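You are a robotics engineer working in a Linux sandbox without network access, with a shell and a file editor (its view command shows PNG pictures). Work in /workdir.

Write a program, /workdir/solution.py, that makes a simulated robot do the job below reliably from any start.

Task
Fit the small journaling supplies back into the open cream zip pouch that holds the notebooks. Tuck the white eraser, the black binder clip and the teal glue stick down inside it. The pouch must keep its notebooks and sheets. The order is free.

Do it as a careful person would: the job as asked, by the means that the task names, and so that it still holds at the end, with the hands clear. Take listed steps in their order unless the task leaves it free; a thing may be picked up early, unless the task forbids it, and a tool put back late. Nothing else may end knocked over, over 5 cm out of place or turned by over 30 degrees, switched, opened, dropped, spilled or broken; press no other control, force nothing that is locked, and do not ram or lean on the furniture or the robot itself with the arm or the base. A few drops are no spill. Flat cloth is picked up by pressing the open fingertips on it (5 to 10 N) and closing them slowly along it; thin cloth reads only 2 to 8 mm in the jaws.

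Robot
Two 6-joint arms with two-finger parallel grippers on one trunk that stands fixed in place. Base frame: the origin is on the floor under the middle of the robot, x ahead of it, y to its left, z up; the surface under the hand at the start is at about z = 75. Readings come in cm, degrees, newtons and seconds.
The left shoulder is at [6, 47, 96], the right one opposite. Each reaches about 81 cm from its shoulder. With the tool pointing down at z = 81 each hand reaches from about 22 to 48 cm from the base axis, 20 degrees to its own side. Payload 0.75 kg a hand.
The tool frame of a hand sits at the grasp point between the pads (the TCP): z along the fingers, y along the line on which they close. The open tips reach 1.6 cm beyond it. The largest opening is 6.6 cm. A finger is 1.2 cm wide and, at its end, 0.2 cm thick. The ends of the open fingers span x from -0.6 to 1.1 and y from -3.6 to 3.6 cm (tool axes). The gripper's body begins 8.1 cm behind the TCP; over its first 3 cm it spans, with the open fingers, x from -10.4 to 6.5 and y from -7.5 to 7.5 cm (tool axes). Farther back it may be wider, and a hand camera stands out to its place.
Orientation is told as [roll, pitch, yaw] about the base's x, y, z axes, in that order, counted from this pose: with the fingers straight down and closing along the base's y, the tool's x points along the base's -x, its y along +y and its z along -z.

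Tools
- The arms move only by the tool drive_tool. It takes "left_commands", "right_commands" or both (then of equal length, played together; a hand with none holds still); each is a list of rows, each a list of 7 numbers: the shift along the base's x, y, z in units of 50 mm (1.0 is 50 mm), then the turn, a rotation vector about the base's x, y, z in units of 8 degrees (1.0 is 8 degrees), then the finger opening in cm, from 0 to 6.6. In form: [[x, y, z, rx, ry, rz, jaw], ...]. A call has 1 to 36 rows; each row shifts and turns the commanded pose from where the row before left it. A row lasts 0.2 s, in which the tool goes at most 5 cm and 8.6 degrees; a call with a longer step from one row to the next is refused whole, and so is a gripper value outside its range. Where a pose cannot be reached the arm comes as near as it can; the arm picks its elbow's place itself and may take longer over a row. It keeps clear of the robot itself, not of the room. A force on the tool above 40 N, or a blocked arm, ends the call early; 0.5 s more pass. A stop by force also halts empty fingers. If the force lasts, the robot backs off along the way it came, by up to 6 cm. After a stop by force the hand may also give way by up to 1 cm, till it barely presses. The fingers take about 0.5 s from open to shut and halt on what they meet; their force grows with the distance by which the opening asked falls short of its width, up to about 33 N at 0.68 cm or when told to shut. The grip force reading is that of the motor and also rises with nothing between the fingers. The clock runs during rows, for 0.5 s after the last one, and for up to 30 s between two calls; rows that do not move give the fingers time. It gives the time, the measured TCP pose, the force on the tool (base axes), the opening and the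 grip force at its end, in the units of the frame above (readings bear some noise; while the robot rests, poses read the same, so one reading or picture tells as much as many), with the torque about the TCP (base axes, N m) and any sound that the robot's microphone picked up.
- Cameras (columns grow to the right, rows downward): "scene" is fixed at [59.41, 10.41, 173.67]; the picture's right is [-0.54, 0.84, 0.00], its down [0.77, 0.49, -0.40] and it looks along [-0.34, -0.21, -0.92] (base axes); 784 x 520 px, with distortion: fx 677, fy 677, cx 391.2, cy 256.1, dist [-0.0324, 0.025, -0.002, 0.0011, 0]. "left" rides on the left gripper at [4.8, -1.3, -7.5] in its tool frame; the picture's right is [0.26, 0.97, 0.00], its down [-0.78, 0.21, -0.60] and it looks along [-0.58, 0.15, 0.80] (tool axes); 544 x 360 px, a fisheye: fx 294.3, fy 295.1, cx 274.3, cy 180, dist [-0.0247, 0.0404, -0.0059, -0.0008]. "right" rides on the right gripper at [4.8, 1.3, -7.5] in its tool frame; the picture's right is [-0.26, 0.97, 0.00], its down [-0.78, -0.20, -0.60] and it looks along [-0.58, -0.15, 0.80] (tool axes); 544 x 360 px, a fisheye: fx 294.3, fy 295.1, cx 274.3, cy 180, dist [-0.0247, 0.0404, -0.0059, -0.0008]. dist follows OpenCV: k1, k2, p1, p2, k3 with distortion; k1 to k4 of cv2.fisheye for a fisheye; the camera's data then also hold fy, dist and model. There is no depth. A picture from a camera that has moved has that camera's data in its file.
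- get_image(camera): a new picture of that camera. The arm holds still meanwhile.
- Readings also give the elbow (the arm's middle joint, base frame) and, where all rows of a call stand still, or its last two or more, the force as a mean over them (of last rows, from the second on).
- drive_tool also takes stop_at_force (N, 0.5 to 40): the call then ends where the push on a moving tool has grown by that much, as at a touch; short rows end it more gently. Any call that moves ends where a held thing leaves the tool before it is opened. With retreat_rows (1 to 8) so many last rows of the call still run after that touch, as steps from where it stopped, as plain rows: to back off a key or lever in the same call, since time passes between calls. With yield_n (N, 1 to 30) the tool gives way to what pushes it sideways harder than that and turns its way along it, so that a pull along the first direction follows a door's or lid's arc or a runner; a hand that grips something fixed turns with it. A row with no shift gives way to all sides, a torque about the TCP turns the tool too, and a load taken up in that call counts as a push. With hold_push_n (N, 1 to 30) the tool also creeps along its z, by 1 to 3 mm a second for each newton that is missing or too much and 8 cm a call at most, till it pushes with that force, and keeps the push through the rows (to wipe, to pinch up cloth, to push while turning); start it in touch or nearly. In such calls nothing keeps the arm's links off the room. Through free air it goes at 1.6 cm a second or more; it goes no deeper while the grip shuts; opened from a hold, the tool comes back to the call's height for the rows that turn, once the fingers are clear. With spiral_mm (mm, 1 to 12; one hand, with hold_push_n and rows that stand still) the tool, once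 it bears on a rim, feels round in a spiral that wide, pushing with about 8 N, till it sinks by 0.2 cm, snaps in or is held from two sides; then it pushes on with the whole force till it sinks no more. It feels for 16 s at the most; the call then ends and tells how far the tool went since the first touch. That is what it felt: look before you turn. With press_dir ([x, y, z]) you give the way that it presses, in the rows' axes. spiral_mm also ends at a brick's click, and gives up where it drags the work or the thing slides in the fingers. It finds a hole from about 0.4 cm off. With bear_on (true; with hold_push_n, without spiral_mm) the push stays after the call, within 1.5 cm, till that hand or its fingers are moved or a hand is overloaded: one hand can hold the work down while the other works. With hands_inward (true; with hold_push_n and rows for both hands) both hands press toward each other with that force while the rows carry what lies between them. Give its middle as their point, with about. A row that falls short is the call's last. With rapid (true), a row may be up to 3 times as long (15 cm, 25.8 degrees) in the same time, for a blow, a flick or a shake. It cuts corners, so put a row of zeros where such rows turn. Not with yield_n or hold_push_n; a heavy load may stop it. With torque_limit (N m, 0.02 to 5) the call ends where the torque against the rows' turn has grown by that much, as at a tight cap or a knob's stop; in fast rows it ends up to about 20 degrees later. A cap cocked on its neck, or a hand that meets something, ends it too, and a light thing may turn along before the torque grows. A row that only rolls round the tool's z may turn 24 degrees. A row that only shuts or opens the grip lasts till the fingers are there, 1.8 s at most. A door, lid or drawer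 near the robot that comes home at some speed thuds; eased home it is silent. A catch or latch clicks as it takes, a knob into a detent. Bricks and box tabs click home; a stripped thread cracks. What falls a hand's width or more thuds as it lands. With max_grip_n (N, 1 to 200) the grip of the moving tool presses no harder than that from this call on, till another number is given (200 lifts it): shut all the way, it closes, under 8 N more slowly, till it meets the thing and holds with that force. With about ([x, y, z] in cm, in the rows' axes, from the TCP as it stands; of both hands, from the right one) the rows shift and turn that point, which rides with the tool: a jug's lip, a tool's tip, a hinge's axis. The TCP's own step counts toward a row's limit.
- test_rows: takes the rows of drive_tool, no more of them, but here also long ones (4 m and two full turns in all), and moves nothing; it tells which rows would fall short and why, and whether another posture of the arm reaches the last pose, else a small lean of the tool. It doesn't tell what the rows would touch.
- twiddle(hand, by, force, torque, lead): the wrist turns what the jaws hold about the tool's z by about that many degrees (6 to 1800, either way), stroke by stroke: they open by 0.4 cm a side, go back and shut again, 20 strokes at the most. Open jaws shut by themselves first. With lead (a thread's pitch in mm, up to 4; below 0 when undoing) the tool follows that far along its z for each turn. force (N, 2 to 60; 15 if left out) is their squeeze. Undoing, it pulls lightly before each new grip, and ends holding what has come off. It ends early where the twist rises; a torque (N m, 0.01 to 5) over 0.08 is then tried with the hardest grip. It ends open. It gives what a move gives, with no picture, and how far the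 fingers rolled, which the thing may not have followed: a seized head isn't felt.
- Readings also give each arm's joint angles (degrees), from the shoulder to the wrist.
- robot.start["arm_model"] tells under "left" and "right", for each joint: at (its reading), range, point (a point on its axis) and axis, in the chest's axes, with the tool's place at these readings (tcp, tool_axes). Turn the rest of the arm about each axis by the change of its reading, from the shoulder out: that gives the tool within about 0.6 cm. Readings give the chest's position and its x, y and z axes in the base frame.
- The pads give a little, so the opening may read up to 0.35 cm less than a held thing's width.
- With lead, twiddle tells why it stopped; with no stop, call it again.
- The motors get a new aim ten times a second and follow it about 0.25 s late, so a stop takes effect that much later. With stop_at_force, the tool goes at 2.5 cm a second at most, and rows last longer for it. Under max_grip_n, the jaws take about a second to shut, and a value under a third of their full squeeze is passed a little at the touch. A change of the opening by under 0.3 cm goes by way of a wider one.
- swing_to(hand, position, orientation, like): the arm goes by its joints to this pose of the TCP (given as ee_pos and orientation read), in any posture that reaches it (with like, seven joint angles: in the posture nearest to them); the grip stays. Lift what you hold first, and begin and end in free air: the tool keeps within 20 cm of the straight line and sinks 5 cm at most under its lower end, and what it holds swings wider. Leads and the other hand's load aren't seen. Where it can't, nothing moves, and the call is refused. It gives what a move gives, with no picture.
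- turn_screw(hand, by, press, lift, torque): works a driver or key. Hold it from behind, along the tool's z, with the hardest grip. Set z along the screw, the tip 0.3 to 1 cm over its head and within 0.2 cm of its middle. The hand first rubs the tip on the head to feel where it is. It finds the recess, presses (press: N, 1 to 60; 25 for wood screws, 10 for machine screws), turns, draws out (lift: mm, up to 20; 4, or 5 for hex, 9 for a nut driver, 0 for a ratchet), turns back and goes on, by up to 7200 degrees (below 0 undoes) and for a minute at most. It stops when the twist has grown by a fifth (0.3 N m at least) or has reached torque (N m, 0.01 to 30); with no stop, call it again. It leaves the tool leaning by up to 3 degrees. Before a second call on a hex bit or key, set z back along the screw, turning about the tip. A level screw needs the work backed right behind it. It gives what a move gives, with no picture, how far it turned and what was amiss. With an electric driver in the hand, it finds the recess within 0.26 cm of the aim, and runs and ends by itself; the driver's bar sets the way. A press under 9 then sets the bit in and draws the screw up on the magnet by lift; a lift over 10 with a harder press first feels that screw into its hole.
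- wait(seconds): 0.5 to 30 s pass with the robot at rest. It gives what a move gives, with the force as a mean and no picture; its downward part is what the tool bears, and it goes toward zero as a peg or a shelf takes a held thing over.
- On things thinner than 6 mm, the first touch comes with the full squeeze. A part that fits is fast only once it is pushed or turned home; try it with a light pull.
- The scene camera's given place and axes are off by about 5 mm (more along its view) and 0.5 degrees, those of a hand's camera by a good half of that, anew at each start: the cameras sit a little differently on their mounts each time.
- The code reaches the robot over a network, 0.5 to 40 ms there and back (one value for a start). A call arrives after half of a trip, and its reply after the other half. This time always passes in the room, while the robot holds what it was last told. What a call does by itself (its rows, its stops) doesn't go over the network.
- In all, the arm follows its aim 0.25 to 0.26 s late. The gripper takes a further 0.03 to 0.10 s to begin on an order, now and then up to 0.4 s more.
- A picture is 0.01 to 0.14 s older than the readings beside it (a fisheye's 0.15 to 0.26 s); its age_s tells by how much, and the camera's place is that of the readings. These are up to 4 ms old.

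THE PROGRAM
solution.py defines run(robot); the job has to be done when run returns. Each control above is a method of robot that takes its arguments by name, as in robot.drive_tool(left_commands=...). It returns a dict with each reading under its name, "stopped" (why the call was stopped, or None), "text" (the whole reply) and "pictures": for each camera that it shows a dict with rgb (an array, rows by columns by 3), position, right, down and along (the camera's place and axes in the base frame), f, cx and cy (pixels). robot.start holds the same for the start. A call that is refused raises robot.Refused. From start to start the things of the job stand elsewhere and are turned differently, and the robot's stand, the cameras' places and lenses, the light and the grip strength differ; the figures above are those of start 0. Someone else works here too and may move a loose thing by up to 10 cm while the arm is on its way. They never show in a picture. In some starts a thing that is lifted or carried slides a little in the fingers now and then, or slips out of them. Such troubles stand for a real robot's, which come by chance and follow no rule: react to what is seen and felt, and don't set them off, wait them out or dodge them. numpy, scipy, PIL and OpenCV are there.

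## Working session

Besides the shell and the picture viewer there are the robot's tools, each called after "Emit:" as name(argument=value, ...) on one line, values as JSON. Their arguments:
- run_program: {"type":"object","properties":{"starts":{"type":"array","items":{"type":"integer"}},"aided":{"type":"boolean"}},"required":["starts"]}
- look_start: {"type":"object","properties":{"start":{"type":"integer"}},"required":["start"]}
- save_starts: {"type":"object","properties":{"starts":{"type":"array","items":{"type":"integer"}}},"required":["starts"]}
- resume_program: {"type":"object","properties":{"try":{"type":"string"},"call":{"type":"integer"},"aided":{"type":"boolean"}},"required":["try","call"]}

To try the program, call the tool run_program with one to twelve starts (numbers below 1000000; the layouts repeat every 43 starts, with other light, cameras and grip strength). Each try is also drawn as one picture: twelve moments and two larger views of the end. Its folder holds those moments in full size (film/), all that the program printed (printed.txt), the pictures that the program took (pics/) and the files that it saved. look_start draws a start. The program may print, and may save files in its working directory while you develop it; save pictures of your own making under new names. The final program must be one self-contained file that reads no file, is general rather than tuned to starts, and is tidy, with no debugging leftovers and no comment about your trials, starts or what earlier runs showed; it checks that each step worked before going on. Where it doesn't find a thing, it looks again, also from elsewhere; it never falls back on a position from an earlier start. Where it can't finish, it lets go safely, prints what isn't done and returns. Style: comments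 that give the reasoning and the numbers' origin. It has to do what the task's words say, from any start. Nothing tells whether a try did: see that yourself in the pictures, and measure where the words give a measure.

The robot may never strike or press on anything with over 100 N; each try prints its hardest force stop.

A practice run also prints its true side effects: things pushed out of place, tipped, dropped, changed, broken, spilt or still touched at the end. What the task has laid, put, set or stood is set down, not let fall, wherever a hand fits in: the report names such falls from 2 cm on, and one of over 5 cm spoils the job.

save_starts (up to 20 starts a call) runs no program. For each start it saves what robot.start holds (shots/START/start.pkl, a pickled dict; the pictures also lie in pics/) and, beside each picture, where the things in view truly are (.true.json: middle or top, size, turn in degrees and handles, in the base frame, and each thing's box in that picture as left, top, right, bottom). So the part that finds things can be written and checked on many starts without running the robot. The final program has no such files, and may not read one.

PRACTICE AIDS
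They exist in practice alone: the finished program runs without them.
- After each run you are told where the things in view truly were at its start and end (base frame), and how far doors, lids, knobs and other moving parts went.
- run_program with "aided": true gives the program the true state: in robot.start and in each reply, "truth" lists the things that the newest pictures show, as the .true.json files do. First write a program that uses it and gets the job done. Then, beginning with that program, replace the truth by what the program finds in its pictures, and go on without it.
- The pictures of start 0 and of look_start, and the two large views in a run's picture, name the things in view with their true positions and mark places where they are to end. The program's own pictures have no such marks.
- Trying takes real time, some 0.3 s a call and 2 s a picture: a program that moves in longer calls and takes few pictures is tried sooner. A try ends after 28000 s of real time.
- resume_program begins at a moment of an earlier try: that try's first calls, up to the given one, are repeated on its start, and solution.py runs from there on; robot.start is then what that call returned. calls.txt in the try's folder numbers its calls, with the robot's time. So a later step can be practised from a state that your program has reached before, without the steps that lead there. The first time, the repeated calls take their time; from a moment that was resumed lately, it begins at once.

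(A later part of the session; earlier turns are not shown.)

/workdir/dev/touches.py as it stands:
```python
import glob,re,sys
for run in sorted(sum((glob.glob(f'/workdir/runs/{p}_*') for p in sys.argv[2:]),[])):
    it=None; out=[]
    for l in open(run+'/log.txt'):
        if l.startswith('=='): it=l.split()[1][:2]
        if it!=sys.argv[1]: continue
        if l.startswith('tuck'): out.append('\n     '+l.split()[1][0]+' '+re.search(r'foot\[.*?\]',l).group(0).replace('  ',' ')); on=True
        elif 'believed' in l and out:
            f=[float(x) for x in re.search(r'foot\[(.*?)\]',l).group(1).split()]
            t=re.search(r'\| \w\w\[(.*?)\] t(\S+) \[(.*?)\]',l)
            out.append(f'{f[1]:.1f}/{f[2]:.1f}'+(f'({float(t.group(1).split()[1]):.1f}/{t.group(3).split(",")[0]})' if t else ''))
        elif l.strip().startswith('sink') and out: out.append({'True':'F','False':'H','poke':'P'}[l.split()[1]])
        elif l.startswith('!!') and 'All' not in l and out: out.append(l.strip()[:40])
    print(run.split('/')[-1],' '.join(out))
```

Emit:
run_program(starts=[140,168,179,180,181,182,183,184,185,186,187,188], aided=true)

```text
start 140: the program ran to its end; ended at 522 s after 428 calls; force stops 1, the hardest at 40 N; side effects: none; picture: runs/038_start140/film.png
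truly, at the start (base frame, cm): glue stick middle [37.8, 35.1, 79.8], turned -127.0 degrees; canvas zip pouch middle [62.1, -0.5, 80.8]; eraser middle [31.5, -2.1, 75.6], turned -128.0 degrees; binder clip middle [23.5, 7.0, 75.8], turned -79.0 degrees; sticker sheet middle [61.3, -3.0, 80.7], its own corners [[55.5, -2.3, 75.1], [67.0, -3.9, 75.1], [67.1, -3.5, 86.2], [55.6, -2.0, 86.2]], 10% lying open; sticker sheet middle [61.3, -2.8, 80.5], its own corners [[55.2, -2.1, 75.1], [67.3, -3.7, 75.1], [67.4, -3.5, 85.9], [55.3, -1.9, 85.9]], 10% lying open; kraft card middle [61.6, -3.2, 80.7], its own corners [[57.2, -2.8, 75.1], [66.1, -3.9, 75.1], [66.1, -3.5, 86.3], [57.2, -2.4, 86.3]], 12% lying open; grey notebook middle [62.0, -2.0, 80.2], turned 83.0 degrees; grey notebook cover middle [62.2, -1.2, 80.3], turned to -0.0 degrees (shut 0.0, open 180.0); yellow notebook middle [62.7, -0.6, 80.8], turned 82.0 degrees; yellow notebook cover middle [62.8, 0.1, 80.7], turned to 0.0 degrees (shut 0.0, open 180.0); white memo book middle [62.9, 1.0, 80.3], turned -90.0 degrees; white memo book cover middle [63.0, 1.7, 80.4], turned to -0.0 degrees (shut 0.0, open 180.0); black sticker album middle [62.9, 1.9, 79.9], turned -97.0 degrees; pen middle [51.0, -27.1, 76.0], turned -142.0 degrees; pink sticker book cover middle [54.4, -23.4, 75.5], turned to -0.0 degrees (shut 0.0, open 180.0)
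truly, at the end (base frame, cm): glue stick middle [53.9, 0.1, 81.1], turned 176.0 degrees; canvas zip pouch middle [62.1, -0.9, 80.6]; binder clip middle [59.6, -3.6, 84.4], turned 178.0 degrees
truly, parts that move: grey notebook cover turns from 0 (shut) to 180 (open) degrees: -0 at the start, -0 to -0 on the way, -0 at the end; yellow notebook cover turns from 0 (shut) to 180 (open) degrees: 0 at the start, 0 to 0 on the way, -0 at the end; white memo book cover turns from 0 (shut) to 180 (open) degrees: -0 at the start, -0 to -0 on the way, -0 at the end; pink sticker book cover turns from 0 (shut) to 180 (open) degrees: -0 at the start, -0 to -0 on the way, -0 at the end; zip pull turns from 0 (shut) to 25 (open) degrees: -5.5 at the start, -5.5 to 25 on the way, 25 at the end; lobster clasp turns from 0 (shut) to 110 (open) degrees: -1.4 at the start, -19.1 to -1.4 on the way, -14.9 at the end; key ring turns from 0 (shut) to 120 (open) degrees: -3.5 at the start, -29.9 to -2.1 on the way, -21.4 at the end; black sticker album cover turns from 0 (shut) to 180 (open) degrees: -0 at the start, -0 to -0 on the way, -0 at the end
glue stick: it slipped out of the fingers
All three are in the pouch.

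start 168: the program ran to its end; ended at 462 s after 403 calls; force stops 0; side effects: none; picture: runs/038_start168/film.png
truly, at the start (base frame, cm): glue stick middle [43.3, 26.3, 79.8], turned -136.0 degrees; canvas zip pouch middle [62.1, -0.5, 80.8]; eraser middle [39.8, 4.2, 75.6], turned -177.0 degrees; binder clip middle [45.2, -7.6, 75.8], turned 86.0 degrees
truly, at the end (base frame, cm): glue stick middle [54.0, 0.7, 80.8], turned 160.0 degrees; canvas zip pouch middle [62.1, -0.7, 80.6]; eraser middle [60.4, -3.1, 77.2], turned 172.0 degrees; binder clip middle [59.6, -3.7, 81.1], turned 172.0 degrees
truly, parts that move: black sticker album cover turns from 0 (shut) to 180 (open) degrees: -0 at the start, -0 to -0 on the way, -0 at the end; white memo book cover turns from 0 (shut) to 180 (open) degrees: -0 at the start, -0 to -0 on the way, -0 at the end; yellow notebook cover turns from 0 (shut) to 180 (open) degrees: 0 at the start, 0 to 0 on the way, -0 at the end; grey notebook cover turns from 0 (shut) to 180 (open) degrees: -0 at the start, -0 to -0 on the way, -0 at the end; zip pull turns from 0 (shut) to 25 (open) degrees: -5.5 at the start, -5.5 to 25 on the way, 25 at the end; key ring turns from 0 (shut) to 120 (open) degrees: -3.5 at the start, -25.9 to -3.5 on the way, -22.8 at the end; lobster clasp turns from 0 (shut) to 110 (open) degrees: -15.9 at the start, -21.3 to -14.5 on the way, -15.4 at the end; pink sticker book cover turns from 0 (shut) to 180 (open) degrees: -0 at the start, -0 to -0 on the way, -0 at the end
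binder clip: it is no longer where it was
All three are in the pouch.

start 179: the program ran to its end; ended at 407 s after 351 calls; force stops 0; side effects: none; picture: runs/038_start179/film.png
truly, at the start (base frame, cm): glue stick middle [29.7, 17.6, 79.8], turned 120.0 degrees; canvas zip pouch middle [62.1, -0.5, 80.8]; eraser middle [39.2, 2.4, 75.6], turned -164.0 degrees; binder clip middle [29.6, -21.2, 75.8], turned 25.0 degrees; pen middle [51.0, -27.1, 76.0], turned -142.0 degrees; sticker sheet middle [61.3, -3.0, 80.7], its own corners [[55.5, -2.3, 75.1], [67.0, -3.9, 75.1], [67.1, -3.5, 86.2], [55.6, -2.0, 86.2]], 10% lying open; pink sticker book cover middle [54.4, -23.4, 75.5], turned to -0.0 degrees (shut 0.0, open 180.0); sticker sheet middle [61.3, -2.8, 80.5], its own corners [[55.2, -2.1, 75.1], [67.3, -3.7, 75.1], [67.4, -3.5, 85.9], [55.3, -1.9, 85.9]], 10% lying open; pink sticker book middle [54.3, -23.3, 75.2], turned -45.0 degrees; kraft card middle [61.6, -3.2, 80.7], its own corners [[57.2, -2.8, 75.1], [66.1, -3.9, 75.1], [66.1, -3.5, 86.3], [57.2, -2.4, 86.3]], 12% lying open; mesh pen pouch middle [53.2, -28.5, 76.5]; brush pen middle [53.7, -27.7, 76.1], turned 43.0 degrees; grey notebook middle [62.0, -2.0, 80.2], turned 83.0 degrees; grey notebook cover middle [62.2, -1.2, 80.3], turned to -0.0 degrees (shut 0.0, open 180.0)
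truly, at the end (base frame, cm): glue stick middle [53.9, 0.1, 80.8], turned -39.0 degrees; canvas zip pouch middle [61.9, -0.9, 80.5]; eraser middle [62.5, -3.4, 78.4], turned -179.0 degrees; binder clip middle [58.4, -3.2, 76.9], turned 169.0 degrees
truly, parts that move: pink sticker book cover turns from 0 (shut) to 180 (open) degrees: -0 at the start, -0 to -0 on the way, -0 at the end; grey notebook cover turns from 0 (shut) to 180 (open) degrees: -0 at the start, -0 to -0 on the way, -0 at the end; black sticker album cover turns from 0 (shut) to 180 (open) degrees: -0 at the start, -0 to -0 on the way, -0 at the end; white memo book cover turns from 0 (shut) to 180 (open) degrees: -0 at the start, -0 to 0.4 on the way, 0.2 at the end; yellow notebook cover turns from 0 (shut) to 180 (open) degrees: 0 at the start, 0 to 0 on the way, -0 at the end; zip pull turns from 0 (shut) to 25 (open) degrees: -5.5 at the start, -5.5 to 25 on the way, 25 at the end; key ring turns from 0 (shut) to 120 (open) degrees: -3.5 at the start, -35.3 to -3.4 on the way, -31.3 at the end; lobster clasp turns from 0 (shut) to 110 (open) degrees: -18.6 at the start, -20 to -17 on the way, -17 at the end
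binder clip: it is no longer where it was
All three are in the pouch.

start 180: the program ran to its end; ended at 470 s after 409 calls; force stops 0; side effects: none; picture: runs/038_start180/film.png
truly, at the start (base frame, cm): glue stick middle [33.9, 27.0, 79.8], turned 112.0 degrees; canvas zip pouch middle [62.1, -0.5, 80.8]; eraser middle [27.1, 2.6, 75.6], turned -158.0 degrees; binder clip middle [29.1, -14.8, 75.8], turned -36.0 degrees; sticker sheet middle [61.3, -2.9, 80.7], its own corners [[55.5, -2.3, 75.1], [67.0, -3.9, 75.1], [67.1, -3.5, 86.2], [55.6, -2.0, 86.2]], 10% lying open; sticker sheet middle [61.3, -2.8, 80.5], its own corners [[55.2, -2.1, 75.1], [67.3, -3.7, 75.1], [67.4, -3.5, 85.9], [55.3, -1.9, 85.9]], 10% lying open; kraft card middle [61.6, -3.2, 80.7], its own corners [[57.2, -2.8, 75.1], [66.1, -3.9, 75.1], [66.1, -3.5, 86.3], [57.2, -2.4, 86.3]], 12% lying open
truly, at the end (base frame, cm): glue stick middle [54.4, -0.2, 80.9], turned 26.0 degrees; canvas zip pouch middle [62.5, -1.0, 80.6]; eraser middle [67.0, -3.9, 76.6], turned -7.0 degrees; binder clip middle [59.4, -3.3, 77.8], turned 174.0 degrees
truly, parts that move: black sticker album cover turns from 0 (shut) to 180 (open) degrees: -0 at the start, -0 to -0 on the way, -0 at the end; white memo book cover turns from 0 (shut) to 180 (open) degrees: -0 at the start, -0 to -0 on the way, -0 at the end; yellow notebook cover turns from 0 (shut) to 180 (open) degrees: 0 at the start, 0 to 0 on the way, -0 at the end; grey notebook cover turns from 0 (shut) to 180 (open) degrees: -0 at the start, -0 to -0 on the way, -0 at the end; zip pull turns from 0 (shut) to 25 (open) degrees: -5.5 at the start, -5.5 to 25 on the way, 25 at the end; key ring turns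 from 0 (shut) to 120 (open) degrees: -3.5 at the start, -27.8 to -2.5 on the way, -24.7 at the end; pink sticker book cover turns from 0 (shut) to 180 (open) degrees: -0 at the start, -0 to -0 on the way, -0 at the end; lobster clasp turns from 0 (shut) to 110 (open) degrees: -23.5 at the start, -24.9 to -19.3 on the way, -19.3 at the end
All three are in the pouch.

start 181: the program ran to its end; ended at 366 s after 335 calls; force stops 0; side effects: none; picture: runs/038_start181/film.png
truly, at the start (base frame, cm): glue stick middle [33.7, 13.7, 79.8], turned 144.0 degrees; canvas zip pouch middle [57.1, -0.5, 80.8]; eraser middle [24.8, 11.2, 75.6], turned 82.0 degrees; binder clip middle [32.6, -22.7, 75.8], turned -9.0 degrees; pen middle [46.0, -27.1, 76.0], turned -142.0 degrees; pink sticker book cover middle [49.4, -23.4, 75.5], turned to -0.0 degrees (shut 0.0, open 180.0); pink sticker book middle [49.3, -23.3, 75.2], turned -45.0 degrees; mesh pen pouch middle [48.2, -28.5, 76.5]; brush pen middle [48.7, -27.7, 76.1], turned 43.0 degrees; sticker sheet middle [56.3, -3.0, 80.7], its own corners [[50.5, -2.3, 75.1], [62.0, -3.9, 75.1], [62.1, -3.5, 86.2], [50.6, -2.0, 86.2]], 10% lying open; kraft card middle [56.6, -3.2, 80.7], its own corners [[52.2, -2.8, 75.1], [61.1, -3.9, 75.1], [61.1, -3.5, 86.3], [52.2, -2.4, 86.3]], 12% lying open; sticker sheet middle [56.3, -2.8, 80.5], its own corners [[50.2, -2.1, 75.1], [62.3, -3.7, 75.1], [62.4, -3.5, 85.9], [50.3, -1.9, 85.9]], 10% lying open; highlighter middle [50.9, -28.7, 76.5], turned 43.0 degrees; grey notebook middle [57.0, -2.0, 80.2], turned 83.0 degrees; grey notebook cover middle [57.2, -1.2, 80.3], turned to -0.0 degrees (shut 0.0, open 180.0); yellow notebook middle [57.7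, -0.6, 80.8], turned 82.0 degrees
truly, at the end (base frame, cm): glue stick middle [48.9, 0.2, 80.8], turned 26.0 degrees; canvas zip pouch middle [57.0, -1.0, 80.6]; eraser middle [58.2, -4.1, 78.7], turned 25.0 degrees; binder clip middle [54.8, -3.6, 81.7], turned 173.0 degrees
truly, parts that move: pink sticker book cover turns from 0 (shut) to 180 (open) degrees: -0 at the start, -0 to -0 on the way, -0 at the end; grey notebook cover turns from 0 (shut) to 180 (open) degrees: -0 at the start, -0 to -0 on the way, -0 at the end; black sticker album cover turns from 0 (shut) to 180 (open) degrees: -0 at the start, -0 to -0 on the way, -0 at the end; white memo book cover turns from 0 (shut) to 180 (open) degrees: -0 at the start, -0 to -0 on the way, -0 at the end; yellow notebook cover turns from 0 (shut) to 180 (open) degrees: 0 at the start, 0 to 0 on the way, -0 at the end; zip pull turns from 0 (shut) to 25 (open) degrees: -5.5 at the start, -5.5 to 25 on the way, 25 at the end; key ring turns from 0 (shut) to 120 (open) degrees: -3.5 at the start, -33.6 to -3.5 on the way, -33.6 at the end; lobster clasp turns from 0 (shut) to 110 (open) degrees: -19.5 at the start, -20.9 to -16.6 on the way, -16.6 at the end
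All three are in the pouch.

start 182: the program ran to its end; ended at 458 s after 391 calls; force stops 0; side effects: none; picture: runs/038_start182/film.png
truly, at the start (base frame, cm): glue stick middle [41.9, 12.3, 79.8], turned -122.0 degrees; canvas zip pouch middle [57.1, -0.5, 80.8]; eraser middle [44.1, -10.4, 75.6], turned 90.0 degrees; binder clip middle [40.5, -2.9, 75.8], turned 103.0 degrees; pen middle [46.0, -27.1, 76.0], turned -142.0 degrees; sticker sheet middle [56.3, -3.0, 80.7], its own corners [[50.5, -2.3, 75.1], [62.0, -3.9, 75.1], [62.1, -3.5, 86.2], [50.6, -2.0, 86.2]], 10% lying open; white memo book cover middle [58.0, 1.7, 80.4], turned to -0.0 degrees (shut 0.0, open 180.0); sticker sheet middle [56.3, -2.8, 80.5], its own corners [[50.2, -2.1, 75.1], [62.3, -3.7, 75.1], [62.4, -3.5, 85.9], [50.3, -1.9, 85.9]], 10% lying open; black sticker album cover middle [57.9, 2.2, 80.0], turned to -0.0 degrees (shut 0.0, open 180.0); kraft card middle [56.6, -3.2, 80.7], its own corners [[52.2, -2.8, 75.1], [61.1, -3.9, 75.1], [61.1, -3.5, 86.3], [52.2, -2.4, 86.3]], 12% lying open; black sticker album middle [57.9, 1.9, 79.9], turned -97.0 degrees; white memo book middle [57.9, 1.0, 80.3], turned -90.0 degrees; yellow notebook cover middle [57.8, 0.1, 80.7], turned to 0.0 degrees (shut 0.0, open 180.0); pink sticker book cover middle [49.4, -23.4, 75.5], turned to -0.0 degrees (shut 0.0, open 180.0); grey notebook cover middle [57.2, -1.2, 80.3], turned to -0.0 degrees (shut 0.0, open 180.0); yellow notebook middle [57.7, -0.6, 80.8], turned 82.0 degrees
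truly, at the end (base frame, cm): glue stick middle [49.1, -0.2, 81.1], turned -167.0 degrees; canvas zip pouch middle [57.3, -0.9, 80.6]; eraser middle [59.1, -3.8, 78.7], turned 49.0 degrees; binder clip middle [54.9, -3.4, 77.8], turned 179.0 degrees
truly, parts that move: white memo book cover turns from 0 (shut) to 180 (open) degrees: -0 at the start, -0 to -0 on the way, -0 at the end; black sticker album cover turns from 0 (shut) to 180 (open) degrees: -0 at the start, -0 to -0 on the way, -0 at the end; yellow notebook cover turns from 0 (shut) to 180 (open) degrees: 0 at the start, 0 to 0 on the way, -0 at the end; pink sticker book cover turns from 0 (shut) to 180 (open) degrees: -0 at the start, -0 to -0 on the way, -0 at the end; grey notebook cover turns from 0 (shut) to 180 (open) degrees: -0 at the start, -0 to -0 on the way, -0 at the end; zip pull turns from 0 (shut) to 25 (open) degrees: -5.5 at the start, -5.5 to 25 on the way, 25 at the end; key ring turns from 0 (shut) to 120 (open) degrees: -3.5 at the start, -31.8 to -2.3 on the way, -25.4 at the end; lobster clasp turns from 0 (shut) to 110 (open) degrees: -21.7 at the start, -21.7 to -18.2 on the way, -18.2 at the end
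eraser: it is no longer where it was
All three are in the pouch.

start 183: the program ran to its end; ended at 697 s after 528 calls; force stops 0; side effects: none; picture: runs/038_start183/film.png
truly, at the start (base frame, cm): glue stick middle [37.8, 35.1, 79.8], turned -127.0 degrees; canvas zip pouch middle [62.1, -0.5, 80.8]; eraser middle [31.5, -2.1, 75.6], turned -128.0 degrees; binder clip middle [23.5, 7.0, 75.8], turned -79.0 degrees; sticker sheet middle [61.3, -3.0, 80.7], its own corners [[55.5, -2.3, 75.1], [67.0, -3.9, 75.1], [67.1, -3.5, 86.2], [55.6, -2.0, 86.2]], 10% lying open; sticker sheet middle [61.3, -2.8, 80.5], its own corners [[55.2, -2.1, 75.1], [67.3, -3.7, 75.1], [67.4, -3.5, 85.9], [55.3, -1.9, 85.9]], 10% lying open; kraft card middle [61.6, -3.2, 80.7], its own corners [[57.2, -2.8, 75.1], [66.1, -3.9, 75.1], [66.1, -3.5, 86.3], [57.2, -2.4, 86.3]], 12% lying open; grey notebook middle [62.0, -2.0, 80.2], turned 83.0 degrees; yellow notebook cover middle [62.8, 0.1, 80.7], turned to 0.0 degrees (shut 0.0, open 180.0); yellow notebook middle [62.7, -0.6, 80.8], turned 82.0 degrees; white memo book middle [62.9, 1.0, 80.3], turned -90.0 degrees; pen middle [51.0, -27.1, 76.0], turned -142.0 degrees
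truly, at the end (base frame, cm): glue stick middle [53.9, 0.0, 81.0], turned 178.0 degrees; canvas zip pouch middle [62.0, -0.9, 80.6]; binder clip middle [58.9, -3.5, 77.8], turned 173.0 degrees
truly, parts that move: yellow notebook cover turns from 0 (shut) to 180 (open) degrees: 0 at the start, 0 to 0 on the way, -0 at the end; zip pull turns from 0 (shut) to 25 (open) degrees: -5.5 at the start, -5.5 to 25 on the way, 25 at the end; lobster clasp turns from 0 (shut) to 110 (open) degrees: -1.4 at the start, -20.5 to -1.4 on the way, -16.3 at the end; pink sticker book cover turns from 0 (shut) to 180 (open) degrees: -0 at the start, -0 to -0 on the way, -0 at the end; key ring turns from 0 (shut) to 120 (open) degrees: -3.5 at the start, -31.1 to -3.5 on the way, -22.9 at the end; chain link turns from 0 (shut) to 110 (open) degrees: 0.3 at the start, 0.3 to 0.3 on the way, 0.3 at the end; grey notebook cover turns from 0 (shut) to 180 (open) degrees: -0 at the start, -0 to -0 on the way, -0 at the end; white memo book cover turns from 0 (shut) to 180 (open) degrees: -0 at the start, -0 to -0 on the way, -0 at the end
eraser: the grip is not sound
binder clip: it is not to be seen
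binder clip: it is not to be seen
All three are in the pouch.

start 184: the program ran to its end; ended at 447 s after 390 calls; force stops 0; side effects: none; picture: runs/038_start184/film.png
truly, at the start (base frame, cm): glue stick middle [43.1, 10.9, 79.8], turned -156.0 degrees; canvas zip pouch middle [62.1, -0.5, 80.8]; eraser middle [33.4, 7.8, 75.6], turned -64.0 degrees; binder clip middle [21.8, -13.8, 75.8], turned 155.0 degrees; pen middle [51.0, -27.1, 76.0], turned -142.0 degrees; pink sticker book cover middle [54.4, -23.4, 75.5], turned to -0.0 degrees (shut 0.0, open 180.0); pink sticker book middle [54.3, -23.3, 75.2], turned -45.0 degrees; mesh pen pouch middle [53.2, -28.5, 76.5]; brush pen middle [53.7, -27.7, 76.1], turned 43.0 degrees; sticker sheet middle [61.3, -3.0, 80.7], its own corners [[55.5, -2.3, 75.1], [67.0, -3.9, 75.1], [67.1, -3.5, 86.2], [55.6, -2.0, 86.2]], 10% lying open; kraft card middle [61.6, -3.2, 80.7], its own corners [[57.2, -2.8, 75.1], [66.1, -3.9, 75.1], [66.1, -3.5, 86.3], [57.2, -2.4, 86.3]], 12% lying open; highlighter middle [55.9, -28.7, 76.5], turned 43.0 degrees; grey notebook middle [62.0, -2.0, 80.2], turned 83.0 degrees; white memo book cover middle [63.0, 1.7, 80.4], turned to -0.0 degrees (shut 0.0, open 180.0); grey notebook cover middle [62.2, -1.2, 80.3], turned to -0.0 degrees (shut 0.0, open 180.0); black sticker album cover middle [62.9, 2.2, 80.0], turned to -0.0 degrees (shut 0.0, open 180.0)
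truly, at the end (base frame, cm): glue stick middle [53.9, 0.4, 81.1], turned 153.0 degrees; canvas zip pouch middle [62.0, -0.7, 80.6]; binder clip middle [60.0, -2.7, 84.9], turned 41.0 degrees
truly, parts that move: pink sticker book cover turns from 0 (shut) to 180 (open) degrees: -0 at the start, -0 to -0 on the way, -0 at the end; white memo book cover turns from 0 (shut) to 180 (open) degrees: -0 at the start, -0 to -0 on the way, -0 at the end; grey notebook cover turns from 0 (shut) to 180 (open) degrees: -0 at the start, -0 to -0 on the way, -0 at the end; black sticker album cover turns from 0 (shut) to 180 (open) degrees: -0 at the start, -0 to -0 on the way, -0 at the end; yellow notebook cover turns from 0 (shut) to 180 (open) degrees: 0 at the start, 0 to 0 on the way, -0 at the end; zip pull turns from 0 (shut) to 25 (open) degrees: -5.5 at the start, -5.5 to 25 on the way, 25 at the end; lobster clasp turns from 0 (shut) to 110 (open) degrees: -1.4 at the start, -24.1 to -1.4 on the way, -15.1 at the end; key ring turns from 0 (shut) to 120 (open) degrees: -3.5 at the start, -29.6 to -3.5 on the way, -25.1 at the end
eraser: it slipped out of the fingers
binder clip: it is no longer where it was
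All three are in the pouch.

start 185: the program ran to its end; ended at 441 s after 385 calls; force stops 0; side effects: none; picture: runs/038_start185/film.png
truly, at the start (base frame, cm): glue stick middle [40.0, 12.5, 79.8], turned -4.0 degrees; canvas zip pouch middle [62.1, -5.5, 80.8]; eraser middle [37.4, -28.1, 75.6], turned -41.0 degrees; binder clip middle [27.0, -27.3, 75.8], turned -53.0 degrees; pen middle [51.0, -32.1, 76.0], turned -142.0 degrees; mesh pen pouch middle [53.2, -33.5, 76.5]; brush pen middle [53.7, -32.7, 76.1], turned 43.0 degrees; pink sticker book cover middle [54.4, -28.4, 75.5], turned to -0.0 degrees (shut 0.0, open 180.0); pink sticker book middle [54.3, -28.3, 75.2], turned -45.0 degrees; highlighter middle [55.9, -33.7, 76.5], turned 43.0 degrees; pen middle [56.2, -36.0, 76.1], turned -137.0 degrees; sticker sheet middle [61.3, -7.9, 80.7], its own corners [[55.5, -7.3, 75.1], [67.0, -8.9, 75.1], [67.1, -8.5, 86.2], [55.6, -7.0, 86.2]], 10% lying open; kraft card middle [61.6, -8.2, 80.7], its own corners [[57.2, -7.8, 75.1], [66.1, -8.9, 75.1], [66.1, -8.5, 86.3], [57.2, -7.4, 86.3]], 12% lying open; sticker sheet middle [61.3, -7.8, 80.5], its own corners [[55.2, -7.1, 75.1], [67.3, -8.7, 75.1], [67.4, -8.5, 85.9], [55.3, -6.9, 85.9]], 10% lying open; page flag dispenser middle [59.4, -33.3, 75.3], turned -45.0 degrees; grey notebook middle [62.0, -7.0, 80.2], turned 83.0 degrees
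truly, at the end (base frame, cm): glue stick middle [53.8, -4.5, 80.8], turned -25.0 degrees; canvas zip pouch middle [61.9, -5.8, 80.6]; eraser middle [60.9, -8.2, 77.5], turned 173.0 degrees; binder clip middle [55.9, -7.9, 78.0], turned 173.0 degrees
truly, parts that move: pink sticker book cover turns from 0 (shut) to 180 (open) degrees: -0 at the start, -0 to -0 on the way, -0 at the end; white memo book cover turns from 0 (shut) to 180 (open) degrees: -0 at the start, -0 to -0 on the way, -0 at the end; yellow notebook cover turns from 0 (shut) to 180 (open) degrees: 0 at the start, 0 to 0.6 on the way, -0 at the end; grey notebook cover turns from 0 (shut) to 180 (open) degrees: -0 at the start, -0 to -0 on the way, -0 at the end; zip pull turns from 0 (shut) to 25 (open) degrees: -5.5 at the start, -5.5 to 25 on the way, 25 at the end; key ring turns from 0 (shut) to 120 (open) degrees: -3.5 at the start, -30 to -3 on the way, -25.6 at the end; lobster clasp turns from 0 (shut) to 110 (open) degrees: -1.4 at the start, -20.3 to -1.4 on the way, -16.7 at the end; chain link turns from 0 (shut) to 110 (open) degrees: 0.3 at the start, 0.3 to 0.3 on the way, 0.3 at the end
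eraser: it is no longer where it was
All three are in the pouch.

start 186: the program ran to its end; ended at 353 s after 313 calls; force stops 0; side effects: none; picture: runs/038_start186/film.png
truly, at the start (base frame, cm): glue stick middle [30.0, 20.8, 79.8], turned -174.0 degrees; canvas zip pouch middle [57.1, -5.5, 80.8]; eraser middle [36.3, -0.7, 75.6], turned -151.0 degrees; binder clip middle [31.4, -25.8, 75.8], turned 80.0 degrees; sticker sheet middle [56.3, -7.9, 80.7], its own corners [[50.5, -7.3, 75.1], [62.0, -8.9, 75.1], [62.1, -8.5, 86.2], [50.6, -7.0, 86.2]], 10% lying open; sticker sheet middle [56.3, -7.8, 80.5], its own corners [[50.2, -7.1, 75.1], [62.3, -8.7, 75.1], [62.4, -8.5, 85.9], [50.3, -6.9, 85.9]], 10% lying open; kraft card middle [56.6, -8.2, 80.7], its own corners [[52.2, -7.8, 75.1], [61.1, -8.9, 75.1], [61.1, -8.5, 86.3], [52.2, -7.4, 86.3]], 12% lying open; grey notebook middle [57.0, -7.0, 80.2], turned 83.0 degrees; grey notebook cover middle [57.2, -6.2, 80.3], turned to -0.0 degrees (shut 0.0, open 180.0); yellow notebook middle [57.7, -5.6, 80.8], turned 82.0 degrees; yellow notebook cover middle [57.8, -4.9, 80.7], turned to 0.0 degrees (shut 0.0, open 180.0); white memo book cover middle [58.0, -3.3, 80.4], turned to -0.0 degrees (shut 0.0, open 180.0); black sticker album cover middle [57.9, -2.8, 80.0], turned to -0.0 degrees (shut 0.0, open 180.0); white memo book middle [57.9, -3.9, 80.3], turned -90.0 degrees; black sticker album middle [57.9, -3.0, 79.9], turned -97.0 degrees; pen middle [46.0, -32.1, 76.0], turned -142.0 degrees
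truly, at the end (base frame, cm): glue stick middle [48.9, -4.3, 81.0], turned 68.0 degrees; canvas zip pouch middle [57.0, -5.7, 80.6]; eraser middle [61.2, -8.8, 78.4], turned -8.0 degrees; binder clip middle [55.4, -8.5, 77.8], turned 172.0 degrees
truly, parts that move: grey notebook cover turns from 0 (shut) to 180 (open) degrees: -0 at the start, -0 to -0 on the way, -0 at the end; yellow notebook cover turns from 0 (shut) to 180 (open) degrees: 0 at the start, 0 to 0.2 on the way, -0 at the end; white memo book cover turns from 0 (shut) to 180 (open) degrees: -0 at the start, -0 to -0 on the way, -0 at the end; black sticker album cover turns from 0 (shut) to 180 (open) degrees: -0 at the start, -0 to -0 on the way, -0 at the end; zip pull turns from 0 (shut) to 25 (open) degrees: -5.5 at the start, -5.5 to 25 on the way, 25 at the end; key ring turns from 0 (shut) to 120 (open) degrees: -3.5 at the start, -28.8 to -3.5 on the way, -20.5 at the end; pink sticker book cover turns from 0 (shut) to 180 (open) degrees: -0 at the start, -0 to -0 on the way, -0 at the end; lobster clasp turns from 0 (shut) to 110 (open) degrees: -18.8 at the start, -18.8 to -8.7 on the way, -11.1 at the end
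All three are in the pouch.

start 187: the program ran to its end; ended at 372 s after 337 calls; force stops 0; side effects: none; picture: runs/038_start187/film.png
truly, at the start (base frame, cm): glue stick middle [48.4, 8.3, 79.8], turned -70.0 degrees; canvas zip pouch middle [62.1, -0.5, 80.8]; eraser middle [34.3, -6.3, 75.6], turned -84.0 degrees; binder clip middle [37.8, -26.5, 75.8], turned 29.0 degrees; pen middle [51.0, -27.1, 76.0], turned -142.0 degrees; mesh pen pouch middle [53.2, -28.5, 76.5]; brush pen middle [53.7, -27.7, 76.1], turned 43.0 degrees; pink sticker book cover middle [54.4, -23.4, 75.5], turned to -0.0 degrees (shut 0.0, open 180.0); pink sticker book middle [54.3, -23.3, 75.2], turned -45.0 degrees; highlighter middle [55.9, -28.7, 76.5], turned 43.0 degrees; pen middle [56.2, -31.0, 76.1], turned -137.0 degrees; page flag dispenser middle [59.4, -28.3, 75.3], turned -45.0 degrees; sticker sheet middle [61.3, -3.0, 80.7], its own corners [[55.5, -2.3, 75.1], [67.0, -3.9, 75.1], [67.1, -3.5, 86.2], [55.6, -2.0, 86.2]], 10% lying open; kraft card middle [61.6, -3.2, 80.7], its own corners [[57.2, -2.8, 75.1], [66.1, -3.9, 75.1], [66.1, -3.5, 86.3], [57.2, -2.4, 86.3]], 12% lying open; sticker sheet middle [61.3, -2.8, 80.5], its own corners [[55.2, -2.1, 75.1], [67.3, -3.7, 75.1], [67.4, -3.5, 85.9], [55.3, -1.9, 85.9]], 10% lying open; grey notebook middle [62.0, -2.0, 80.2], turned 83.0 degrees
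truly, at the end (base frame, cm): glue stick middle [53.9, 0.3, 80.9], turned -51.0 degrees; canvas zip pouch middle [62.0, -0.8, 80.6]; eraser middle [62.7, -3.4, 78.4], turned -150.0 degrees; binder clip middle [59.8, -3.2, 77.8], turned 173.0 degrees
truly, parts that move: pink sticker book cover turns from 0 (shut) to 180 (open) degrees: -0 at the start, -0 to -0 on the way, -0 at the end; black sticker album cover turns from 0 (shut) to 180 (open) degrees: -0 at the start, -0 to -0 on the way, -0 at the end; white memo book cover turns from 0 (shut) to 180 (open) degrees: -0 at the start, -0 to -0 on the way, -0 at the end; yellow notebook cover turns from 0 (shut) to 180 (open) degrees: 0 at the start, 0 to 0.1 on the way, -0 at the end; grey notebook cover turns from 0 (shut) to 180 (open) degrees: -0 at the start, -0 to -0 on the way, -0 at the end; zip pull turns from 0 (shut) to 25 (open) degrees: -5.5 at the start, -5.5 to 25 on the way, 24.8 at the end; key ring turns from 0 (shut) to 120 (open) degrees: -3.5 at the start, -28.9 to -1.9 on the way, -26.6 at the end; lobster clasp turns from 0 (shut) to 110 (open) degrees: -17.5 at the start, -18.8 to -17.5 on the way, -18 at the end
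All three are in the pouch.

start 188: the program ran to its end; ended at 369 s after 339 calls; force stops 0; side effects: none; picture: runs/038_start188/film.png
truly, at the start (base frame, cm): glue stick middle [47.3, 22.1, 79.8], turned -54.0 degrees; canvas zip pouch middle [57.1, -0.5, 80.8]; eraser middle [31.5, 8.3, 75.6], turned -106.0 degrees; binder clip middle [32.7, -11.9, 75.8], turned -43.0 degrees; sticker sheet middle [56.3, -2.9, 80.7], its own corners [[50.5, -2.3, 75.1], [62.0, -3.9, 75.1], [62.1, -3.5, 86.2], [50.6, -2.0, 86.2]], 10% lying open; sticker sheet middle [56.3, -2.8, 80.5], its own corners [[50.2, -2.1, 75.1], [62.3, -3.7, 75.1], [62.4, -3.5, 85.9], [50.3, -1.9, 85.9]], 10% lying open; kraft card middle [56.6, -3.2, 80.7], its own corners [[52.2, -2.8, 75.1], [61.1, -3.9, 75.1], [61.1, -3.5, 86.3], [52.2, -2.4, 86.3]], 12% lying open; grey notebook middle [57.0, -2.0, 80.2], turned 83.0 degrees; grey notebook cover middle [57.2, -1.2, 80.3], turned to -0.0 degrees (shut 0.0, open 180.0); yellow notebook middle [57.7, -0.6, 80.8], turned 82.0 degrees; yellow notebook cover middle [57.8, 0.1, 80.7], turned to 0.0 degrees (shut 0.0, open 180.0); white memo book middle [57.9, 1.1, 80.3], turned -90.0 degrees; white memo book cover middle [58.0, 1.7, 80.4], turned to -0.0 degrees (shut 0.0, open 180.0); black sticker album middle [57.9, 2.0, 79.9], turned -97.0 degrees; black sticker album cover middle [57.9, 2.2, 80.0], turned to -0.0 degrees (shut 0.0, open 180.0); pen middle [46.0, -27.1, 76.0], turned -142.0 degrees
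truly, at the end (base frame, cm): glue stick middle [49.1, 0.5, 80.7], turned -149.0 degrees; canvas zip pouch middle [57.1, -0.8, 80.6]; eraser middle [56.5, -3.3, 78.4], turned 0.0 degrees; binder clip middle [52.9, -3.1, 79.7], turned 172.0 degrees
truly, parts that move: grey notebook cover turns from 0 (shut) to 180 (open) degrees: -0 at the start, -0 to -0 on the way, -0 at the end; yellow notebook cover turns from 0 (shut) to 180 (open) degrees: 0 at the start, 0 to 0 on the way, -0 at the end; white memo book cover turns from 0 (shut) to 180 (open) degrees: -0 at the start, -0 to -0 on the way, -0 at the end; black sticker album cover turns from 0 (shut) to 180 (open) degrees: -0 at the start, -0 to -0 on the way, -0 at the end; zip pull turns from 0 (shut) to 25 (open) degrees: -5.5 at the start, -5.5 to 25 on the way, 25 at the end; key ring turns from 0 (shut) to 120 (open) degrees: -3.5 at the start, -30.2 to -3.5 on the way, -20.8 at the end; lobster clasp turns from 0 (shut) to 110 (open) degrees: -20.4 at the start, -20.4 to -16.7 on the way, -16.7 at the end; pink sticker book cover turns from 0 (shut) to 180 (open) degrees: -0 at the start, -0 to -0 on the way, -0 at the end
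All three are in the pouch.
```

```bash
cd /workdir; python dev/touches.py bi 038 | cut -c1-520; python dev/touches.py er 038 | cut -c1-400; grep -H "END" runs/038_*/log.txt | grep "bi\[" | sed 's/.*runs\///; s/log.txt.*bi/ bi/' | awk '$3!=""' | grep -v "75.8\]"
```

```text
038_start140 
     r foot[-4.  0.  3.6] 0.2/88.4(-0.2/88.2) 0.1/88.2(-0.2/87.9) H -0.2/85.7(-0.4/85.5) -0.3/87.3(-0.6/87.0) -0.9/87.8(-1.2/87.6) H -1.2/85.2(-1.5/85.1) -1.4/85.7(-1.6/85.5) -2.9/85.9(-3.1/85.7) F -3.1/84.1(-3.4/83.9) F -2.3/82.8(-2.6/82.6) P -2.0/85.4(-3.2/82.8) F -2.3/82.2(-3.2/81.7)
038_start168 
     r foot[-3.  0.  2.7] -0.5/89.5(-0.2/88.3) 0.1/88.2(0.7/87.1) H -0.2/86.8(0.4/85.6) -0.1/88.0(0.5/86.8) -0.2/88.0(0.4/86.8) -0.2/88.5(0.5/87.3) -0.8/88.2(-0.1/87.0) H -1.1/86.7(-0.4/85.6) -1.2/87.0(-0.6/85.8) -1.1/87.1(-0.6/85.9) -3.1/86.8(-2.5/85.7) H -3.4/86.2(-2.9/85.1) -3.5/86.3(-2.9/85.2) -3.5/86.6(-2.9/85.5) -3.5/87.2(-2.9/86.1) F -3.8/85.2(-3.1/84.1) F -3.2/84.6(-2.6/83.5) P -2.8/87.5(-3.5/78.1) F -3.0/84.5(-3.5/78.1)
038_start179 
     r foot[-3.2 0.2 3. ] 0.0/87.9(0.1/87.6) 0.1/88.2(0.3/88.0) H -0.2/85.8(0.1/85.6) -0.1/87.4(0.2/87.2) -0.7/88.2(-0.6/88.0) H -1.1/85.8(-0.8/85.6) -1.3/85.8(-1.0/85.7) -1.2/86.3(-0.9/86.2) -2.8/86.0(-2.8/85.6) H -3.1/85.4(-3.0/85.0) -3.3/85.4(-3.2/85.1) -3.2/86.0(-3.1/85.7) -3.2/86.1(-3.0/85.7) F -3.3/84.3(-3.2/83.9) F -2.9/83.6(-2.9/83.1) P -2.6/86.2(-3.3/74.9) F -2.9/83.2(-3.3/74.3)
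038_start180 
     r foot[-3.1 -0.  3.9] -0.1/88.7(-0.4/88.8) 0.1/88.1(-0.1/88.2) H -0.4/85.4(-0.5/85.6) -0.3/86.7(-0.4/86.8) -0.3/87.1(-0.4/87.2) -0.8/88.2(-0.9/88.3) H -1.3/84.9(-1.4/85.1) -1.5/85.0(-1.6/85.1) -1.5/85.3(-1.5/85.4) -2.8/85.7(-2.9/85.7) F -3.2/83.8(-3.3/83.9) F -2.3/82.5(-2.3/82.6) P -1.9/85.1(-3.1/74.8) F -2.0/82.3(-3.3/74.7)
038_start181 
     r foot[-3.6 -0.3 4.1] -0.5/89.2(-0.9/89.5) 0.1/88.1(-0.2/88.4) H -0.4/85.5(-0.6/85.8) -0.3/86.7(-0.5/87.0) -0.3/86.8(-0.5/87.1) -0.3/86.9(-0.5/87.2) -0.8/88.2(-1.1/88.5) H -1.4/85.0(-1.7/85.4) -1.4/85.5(-1.5/85.9) -2.9/85.7(-3.1/86.0) F -3.1/84.0(-3.4/84.4) F -2.4/81.7(-2.6/82.0) P -2.1/83.8(-3.2/79.5) H -2.4/81.3(-3.9/78.7)
038_start182 
     r foot[-3.1 -0.3 4. ] 0.4/89.3(-0.2/90.1) 0.1/88.2(-0.4/89.0) H -0.4/85.0(-0.7/85.8) -0.3/86.2(-0.7/87.1) -0.3/86.5(-0.7/87.4) -0.9/87.8(-1.4/88.7) H -1.5/84.5(-1.9/85.3) -1.5/84.9(-1.9/85.7) -2.8/85.1(-3.4/85.8) F -3.1/83.7(-3.7/84.4) F -2.0/82.1(-2.6/82.8) P -1.7/84.8(-3.3/74.7) F -1.9/81.9(-3.6/74.7)
038_start183 
     r foot[-3.8 -0.  3.2] -0.1/88.3(-0.3/88.5) 0.1/88.1(-0.1/88.3) H -0.3/85.5(-0.5/85.7) -0.3/86.8(-0.5/87.0) -0.3/87.0(-0.4/87.2) -0.7/88.2(-0.9/88.4) H -1.3/84.9(-1.5/85.2) -1.5/85.4(-1.6/85.6) -2.7/85.6(-2.9/85.8) H -2.9/84.9(-3.0/85.1) -2.9/85.2(-3.1/85.5) -3.3/85.4(-3.5/85.7) F -3.6/83.8(-3.8/84.0) F -2.6/82.5(-2.8/82.8) P -2.3/85.2(-3.4/75.0) F -2.5/81.9(-3.4/75.0)
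038_start184 
     l foot[-3.3 -0.  4. ] 0.0/89.6(0.2/89.7) -0.5/88.1(-0.2/88.2) H -0.1/85.5(0.1/85.6) -0.2/87.0(-0.0/87.1) -1.3/88.5(-1.1/88.6) H -1.2/84.9(-1.1/85.1) -1.1/85.2(-1.0/85.3) -1.2/85.8(-1.1/85.9) -3.1/85.4(-2.9/85.5) F -3.0/84.0(-2.9/84.1) F -2.4/82.3(-2.1/82.4) P -2.4/84.6(-2.4/82.8) H -2.5/83.0(-2.8/81.7)
038_start185 
     r foot[-3.3 0.1 3.9] -0.5/89.3(-0.9/89.4) 0.0/88.1(-0.4/88.1) H -0.3/85.7(-0.6/85.8) -0.3/87.0(-0.6/87.0) -0.2/87.5(-0.5/87.5) -0.8/88.0(-1.2/88.0) H -1.1/85.2(-1.4/85.3) -1.4/85.2(-1.6/85.3) -1.3/85.8(-1.5/85.9) -2.7/85.8(-3.0/85.9) F -3.1/84.1(-3.4/84.2) F -2.4/82.6(-2.7/82.7) P -2.1/85.0(-3.6/80.9) F -2.4/82.1(-3.2/79.5)
038_start186 
     r foot[-2.9 -0.2 4.2] 0.3/89.5(0.3/89.0) 0.0/88.2(0.1/87.7) H -0.3/86.1(-0.1/85.7) -0.3/87.5(-0.2/87.0) -0.3/87.5(-0.2/87.0) -0.7/88.2(-0.6/87.7) H -1.1/85.6(-1.0/85.2) -1.4/85.9(-1.2/85.4) -1.3/86.2(-1.1/85.7) -3.1/86.4(-3.0/86.0) F -3.4/84.4(-3.3/84.0) F -2.4/83.1(-2.3/82.7) P -2.1/86.0(-3.2/81.1) F -2.4/82.6(-3.3/81.0)
038_start187 
     r foot[-3.4 0.2 3.9] 0.6/88.3(0.4/88.4) 0.0/88.2(0.0/88.3) H -0.3/85.4(-0.3/85.6) -0.2/86.5(-0.3/86.7) -0.2/87.0(-0.3/87.1) -0.8/87.8(-0.8/87.9) H -1.3/84.8(-1.4/85.1) -1.3/85.3(-1.4/85.5) -2.8/85.4(-2.8/85.5) F -2.9/84.2(-2.9/84.4) F -2.5/82.2(-2.4/82.4) P -2.2/84.4(-3.3/74.8) F -2.3/81.8(-3.3/74.8)
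038_start188 
     r foot[-3.4 -0.1 4.1] 0.6/89.3(0.5/89.8) 0.0/88.1(0.0/88.7) H -0.4/85.2(-0.4/85.8) -0.3/86.7(-0.3/87.2) -0.9/88.2(-0.8/88.7) H -1.5/84.7(-1.4/85.3) -1.6/84.9(-1.5/85.5) -1.6/85.1(-1.5/85.6) -2.8/85.3(-2.7/85.8) F -3.0/83.9(-3.1/84.4) F -2.3/81.2(-2.4/81.8) P -2.0/83.6(-3.3/81.2) F -2.1/80.9(-3.5/80.8)
038_start140 
     r foot[-3.8 0.1 4.4] 0.7/88.3(1.0/87.7) 0.4/88.1(0.8/87.2) H 0.1/86.7(0.6/85.9) 0.0/86.8(0.4/86.0) 0.0/87.2(0.5/86.4) -3.5/86.7(-3.0/85.9) F -3.7/85.4(-3.1/84.5) F -3.3/82.3(-2.8/81.5)
038_start168 
     r foot[-4.1 0.  4.6] 1.0/87.6(1.0/87.2) 0.4/88.2(0.3/87.4) H 0.1/86.6(0.0/85.9) 0.1/87.2(0.0/86.4) -3.5/86.6(-3.5/85.9) F -3.7/85.4(-3.7/84.7) F -3.3/82.3(-3.3/81.6)
038_start179 
     r foot[-3.7 0.1 4.1] 0.1/89.2(0.1/89.0) 0.4/88.3(0.6/88.3) H -0.1/85.8(0.3/85.9) -0.1/86.1(0.2/86.2) -0.1/86.4(0.2/86.5) -3.3/86.0(-3.3/85.8) F -3.5/84.1(-3.5/83.8) F -2.9/82.6(-2.9/82.2)
038_start180 
     r foot[-3.5 -0.  4.1] -0.3/88.7(0.1/88.4) 0.4/88.1(0.6/87.8) H 0.1/86.1(0.3/85.9) 0.0/86.4(0.2/86.1) 0.1/86.9(0.3/86.6) -3.4/86.1(-3.2/85.9) F -3.6/84.6(-3.4/84.4) F -3.1/82.8(-2.8/82.5)
038_start181 
     r foot[-3.4 -0.2 4.1] 0.6/88.8(0.7/88.0) 0.4/88.1(0.5/87.2) H 0.2/86.7(0.2/85.9) -0.0/86.8(0.1/85.9) -0.1/86.8(0.0/85.9) 0.0/87.7(0.1/86.8) -3.6/87.0(-3.5/86.1) F -3.7/85.3(-3.6/84.5) F -3.2/82.8(-3.0/82.1)
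038_start182 
     r foot[-3.6 -0.2 4.4] 0.6/89.4(0.7/89.0) 0.5/88.2(0.7/87.8) H 0.1/86.2(0.4/85.9) -0.0/86.6(0.4/86.3) -3.3/86.3(-3.2/85.9) F -3.7/84.8(-3.5/84.3) F -3.1/82.5(-3.1/82.0)
038_start183 
     r foot[-3.4 0.2 3.7] 0.1/89.0(0.1/89.1) 0.4/88.1(0.4/88.1) H 0.1/85.8(0.2/85.9) -0.0/85.9(-0.0/85.9) 0.1/86.6(0.1/86.7) -3.2/85.9(-3.1/86.0) F -3.6/84.5(-3.5/84.5) F -3.0/82.4(-2.9/82.5)
038_start184 
     r foot[-2.9 -0.2 4.5] 1.5/87.6(1.3/87.0) 0.3/88.1(0.1/87.5) H 0.0/86.4(-0.2/85.9) -0.1/86.5(-0.2/86.0) 0.1/87.3(-0.1/86.7) -3.4/86.5(-3.6/86.0) F -3.7/85.0(-3.9/84.5) F -3.1/82.8(-3.3/82.3) P -2.8/85.5(-2.8/76.5) F -3.1/82.4(-2.8/76.5)
038_start185 
     r foot[-3.6 0.2 4.8] 0.7/88.2(0.7/87.5) 0.5/88.2(0.3/87.4) H 0.1/86.6(0.0/85.9) 0.1/87.1(0.0/86.4) -3.4/86.6(-3.3/86.0) F -3.7/85.1(-3.7/84.5) F -3.2/82.5(-3.2/81.9)
038_start186 
     r foot[-3.7 -0.2 4.2] 1.4/87.8(1.7/87.6) 0.4/88.1(0.7/87.8) H 0.2/86.2(0.6/85.9) -0.0/86.7(0.4/86.3) -3.4/86.2(-3.0/85.9) F -3.7/84.4(-3.3/84.2) F -3.1/82.2(-2.7/82.0)
038_start187 
     r foot[-3.5 0.1 4.2] 1.5/87.9(1.9/87.6) 0.4/88.2(0.6/87.7) H 0.1/86.4(0.3/85.9) 0.0/86.5(0.2/85.9) 0.1/86.8(0.2/86.2) -3.5/86.6(-3.2/86.0) F -3.7/84.9(-3.4/84.4) F -3.1/82.7(-2.9/82.2)
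038_start188 
     l foot[-3.2 -0.1 4.3] -0.1/89.4(-0.0/89.4) -0.1/88.2(-0.3/88.5) H 0.3/85.4(-0.0/85.9) 0.4/86.0(0.1/86.5) -3.3/85.3(-3.6/85.7) F -3.4/83.8(-3.6/84.1) F -3.1/82.0(-3.2/82.2)
038_start140/ bi[-2.1 -3.4 84.4] t93 [81.3, 87.5] [62.1, -0.9, 80.6]
038_start168/ bi[-2.1 -3.5 81.1] t79 [78.1, 84.1] [62.1, -0.7, 80.6]
038_start179/ bi[-3.3 -3.2 76.9] t90 [74.3, 79.5] [61.9, -0.9, 80.5]
038_start180/ bi[-2.3 -3.1 77.8] t89 [74.8, 80.8] [62.5, -1.0, 80.6]
038_start181/ bi[-1.9 -3.4 81.7] t86 [78.7, 84.8] [57.0, -1.0, 80.6]
038_start182/ bi[-1.8 -3.2 77.8] t93 [74.7, 80.8] [57.3, -0.9, 80.6]
038_start183/ bi[-2.8 -3.4 77.8] t86 [75.1, 80.5] [62.0, -0.9, 80.6]
038_start184/ bi[-1.8 -2.5 84.9] t98 [81.9, 87.9] [62.0, -0.7, 80.6]
038_start185/ bi[-5.8 -3.2 78. ] t88 [74.9, 81.0] [61.9, -5.8, 80.6]
038_start186/ bi[-1.3 -3.2 77.8] t87 [74.8, 80.9] [57.0, -5.7, 80.6]
038_start187/ bi[-1.9 -3.  77.8] t90 [74.9, 80.8] [62.0, -0.8, 80.6]
038_start188/ bi[-3.8 -3.1 79.7] t86 [76.5, 82.8] [57.1, -0.8, 80.6]
```

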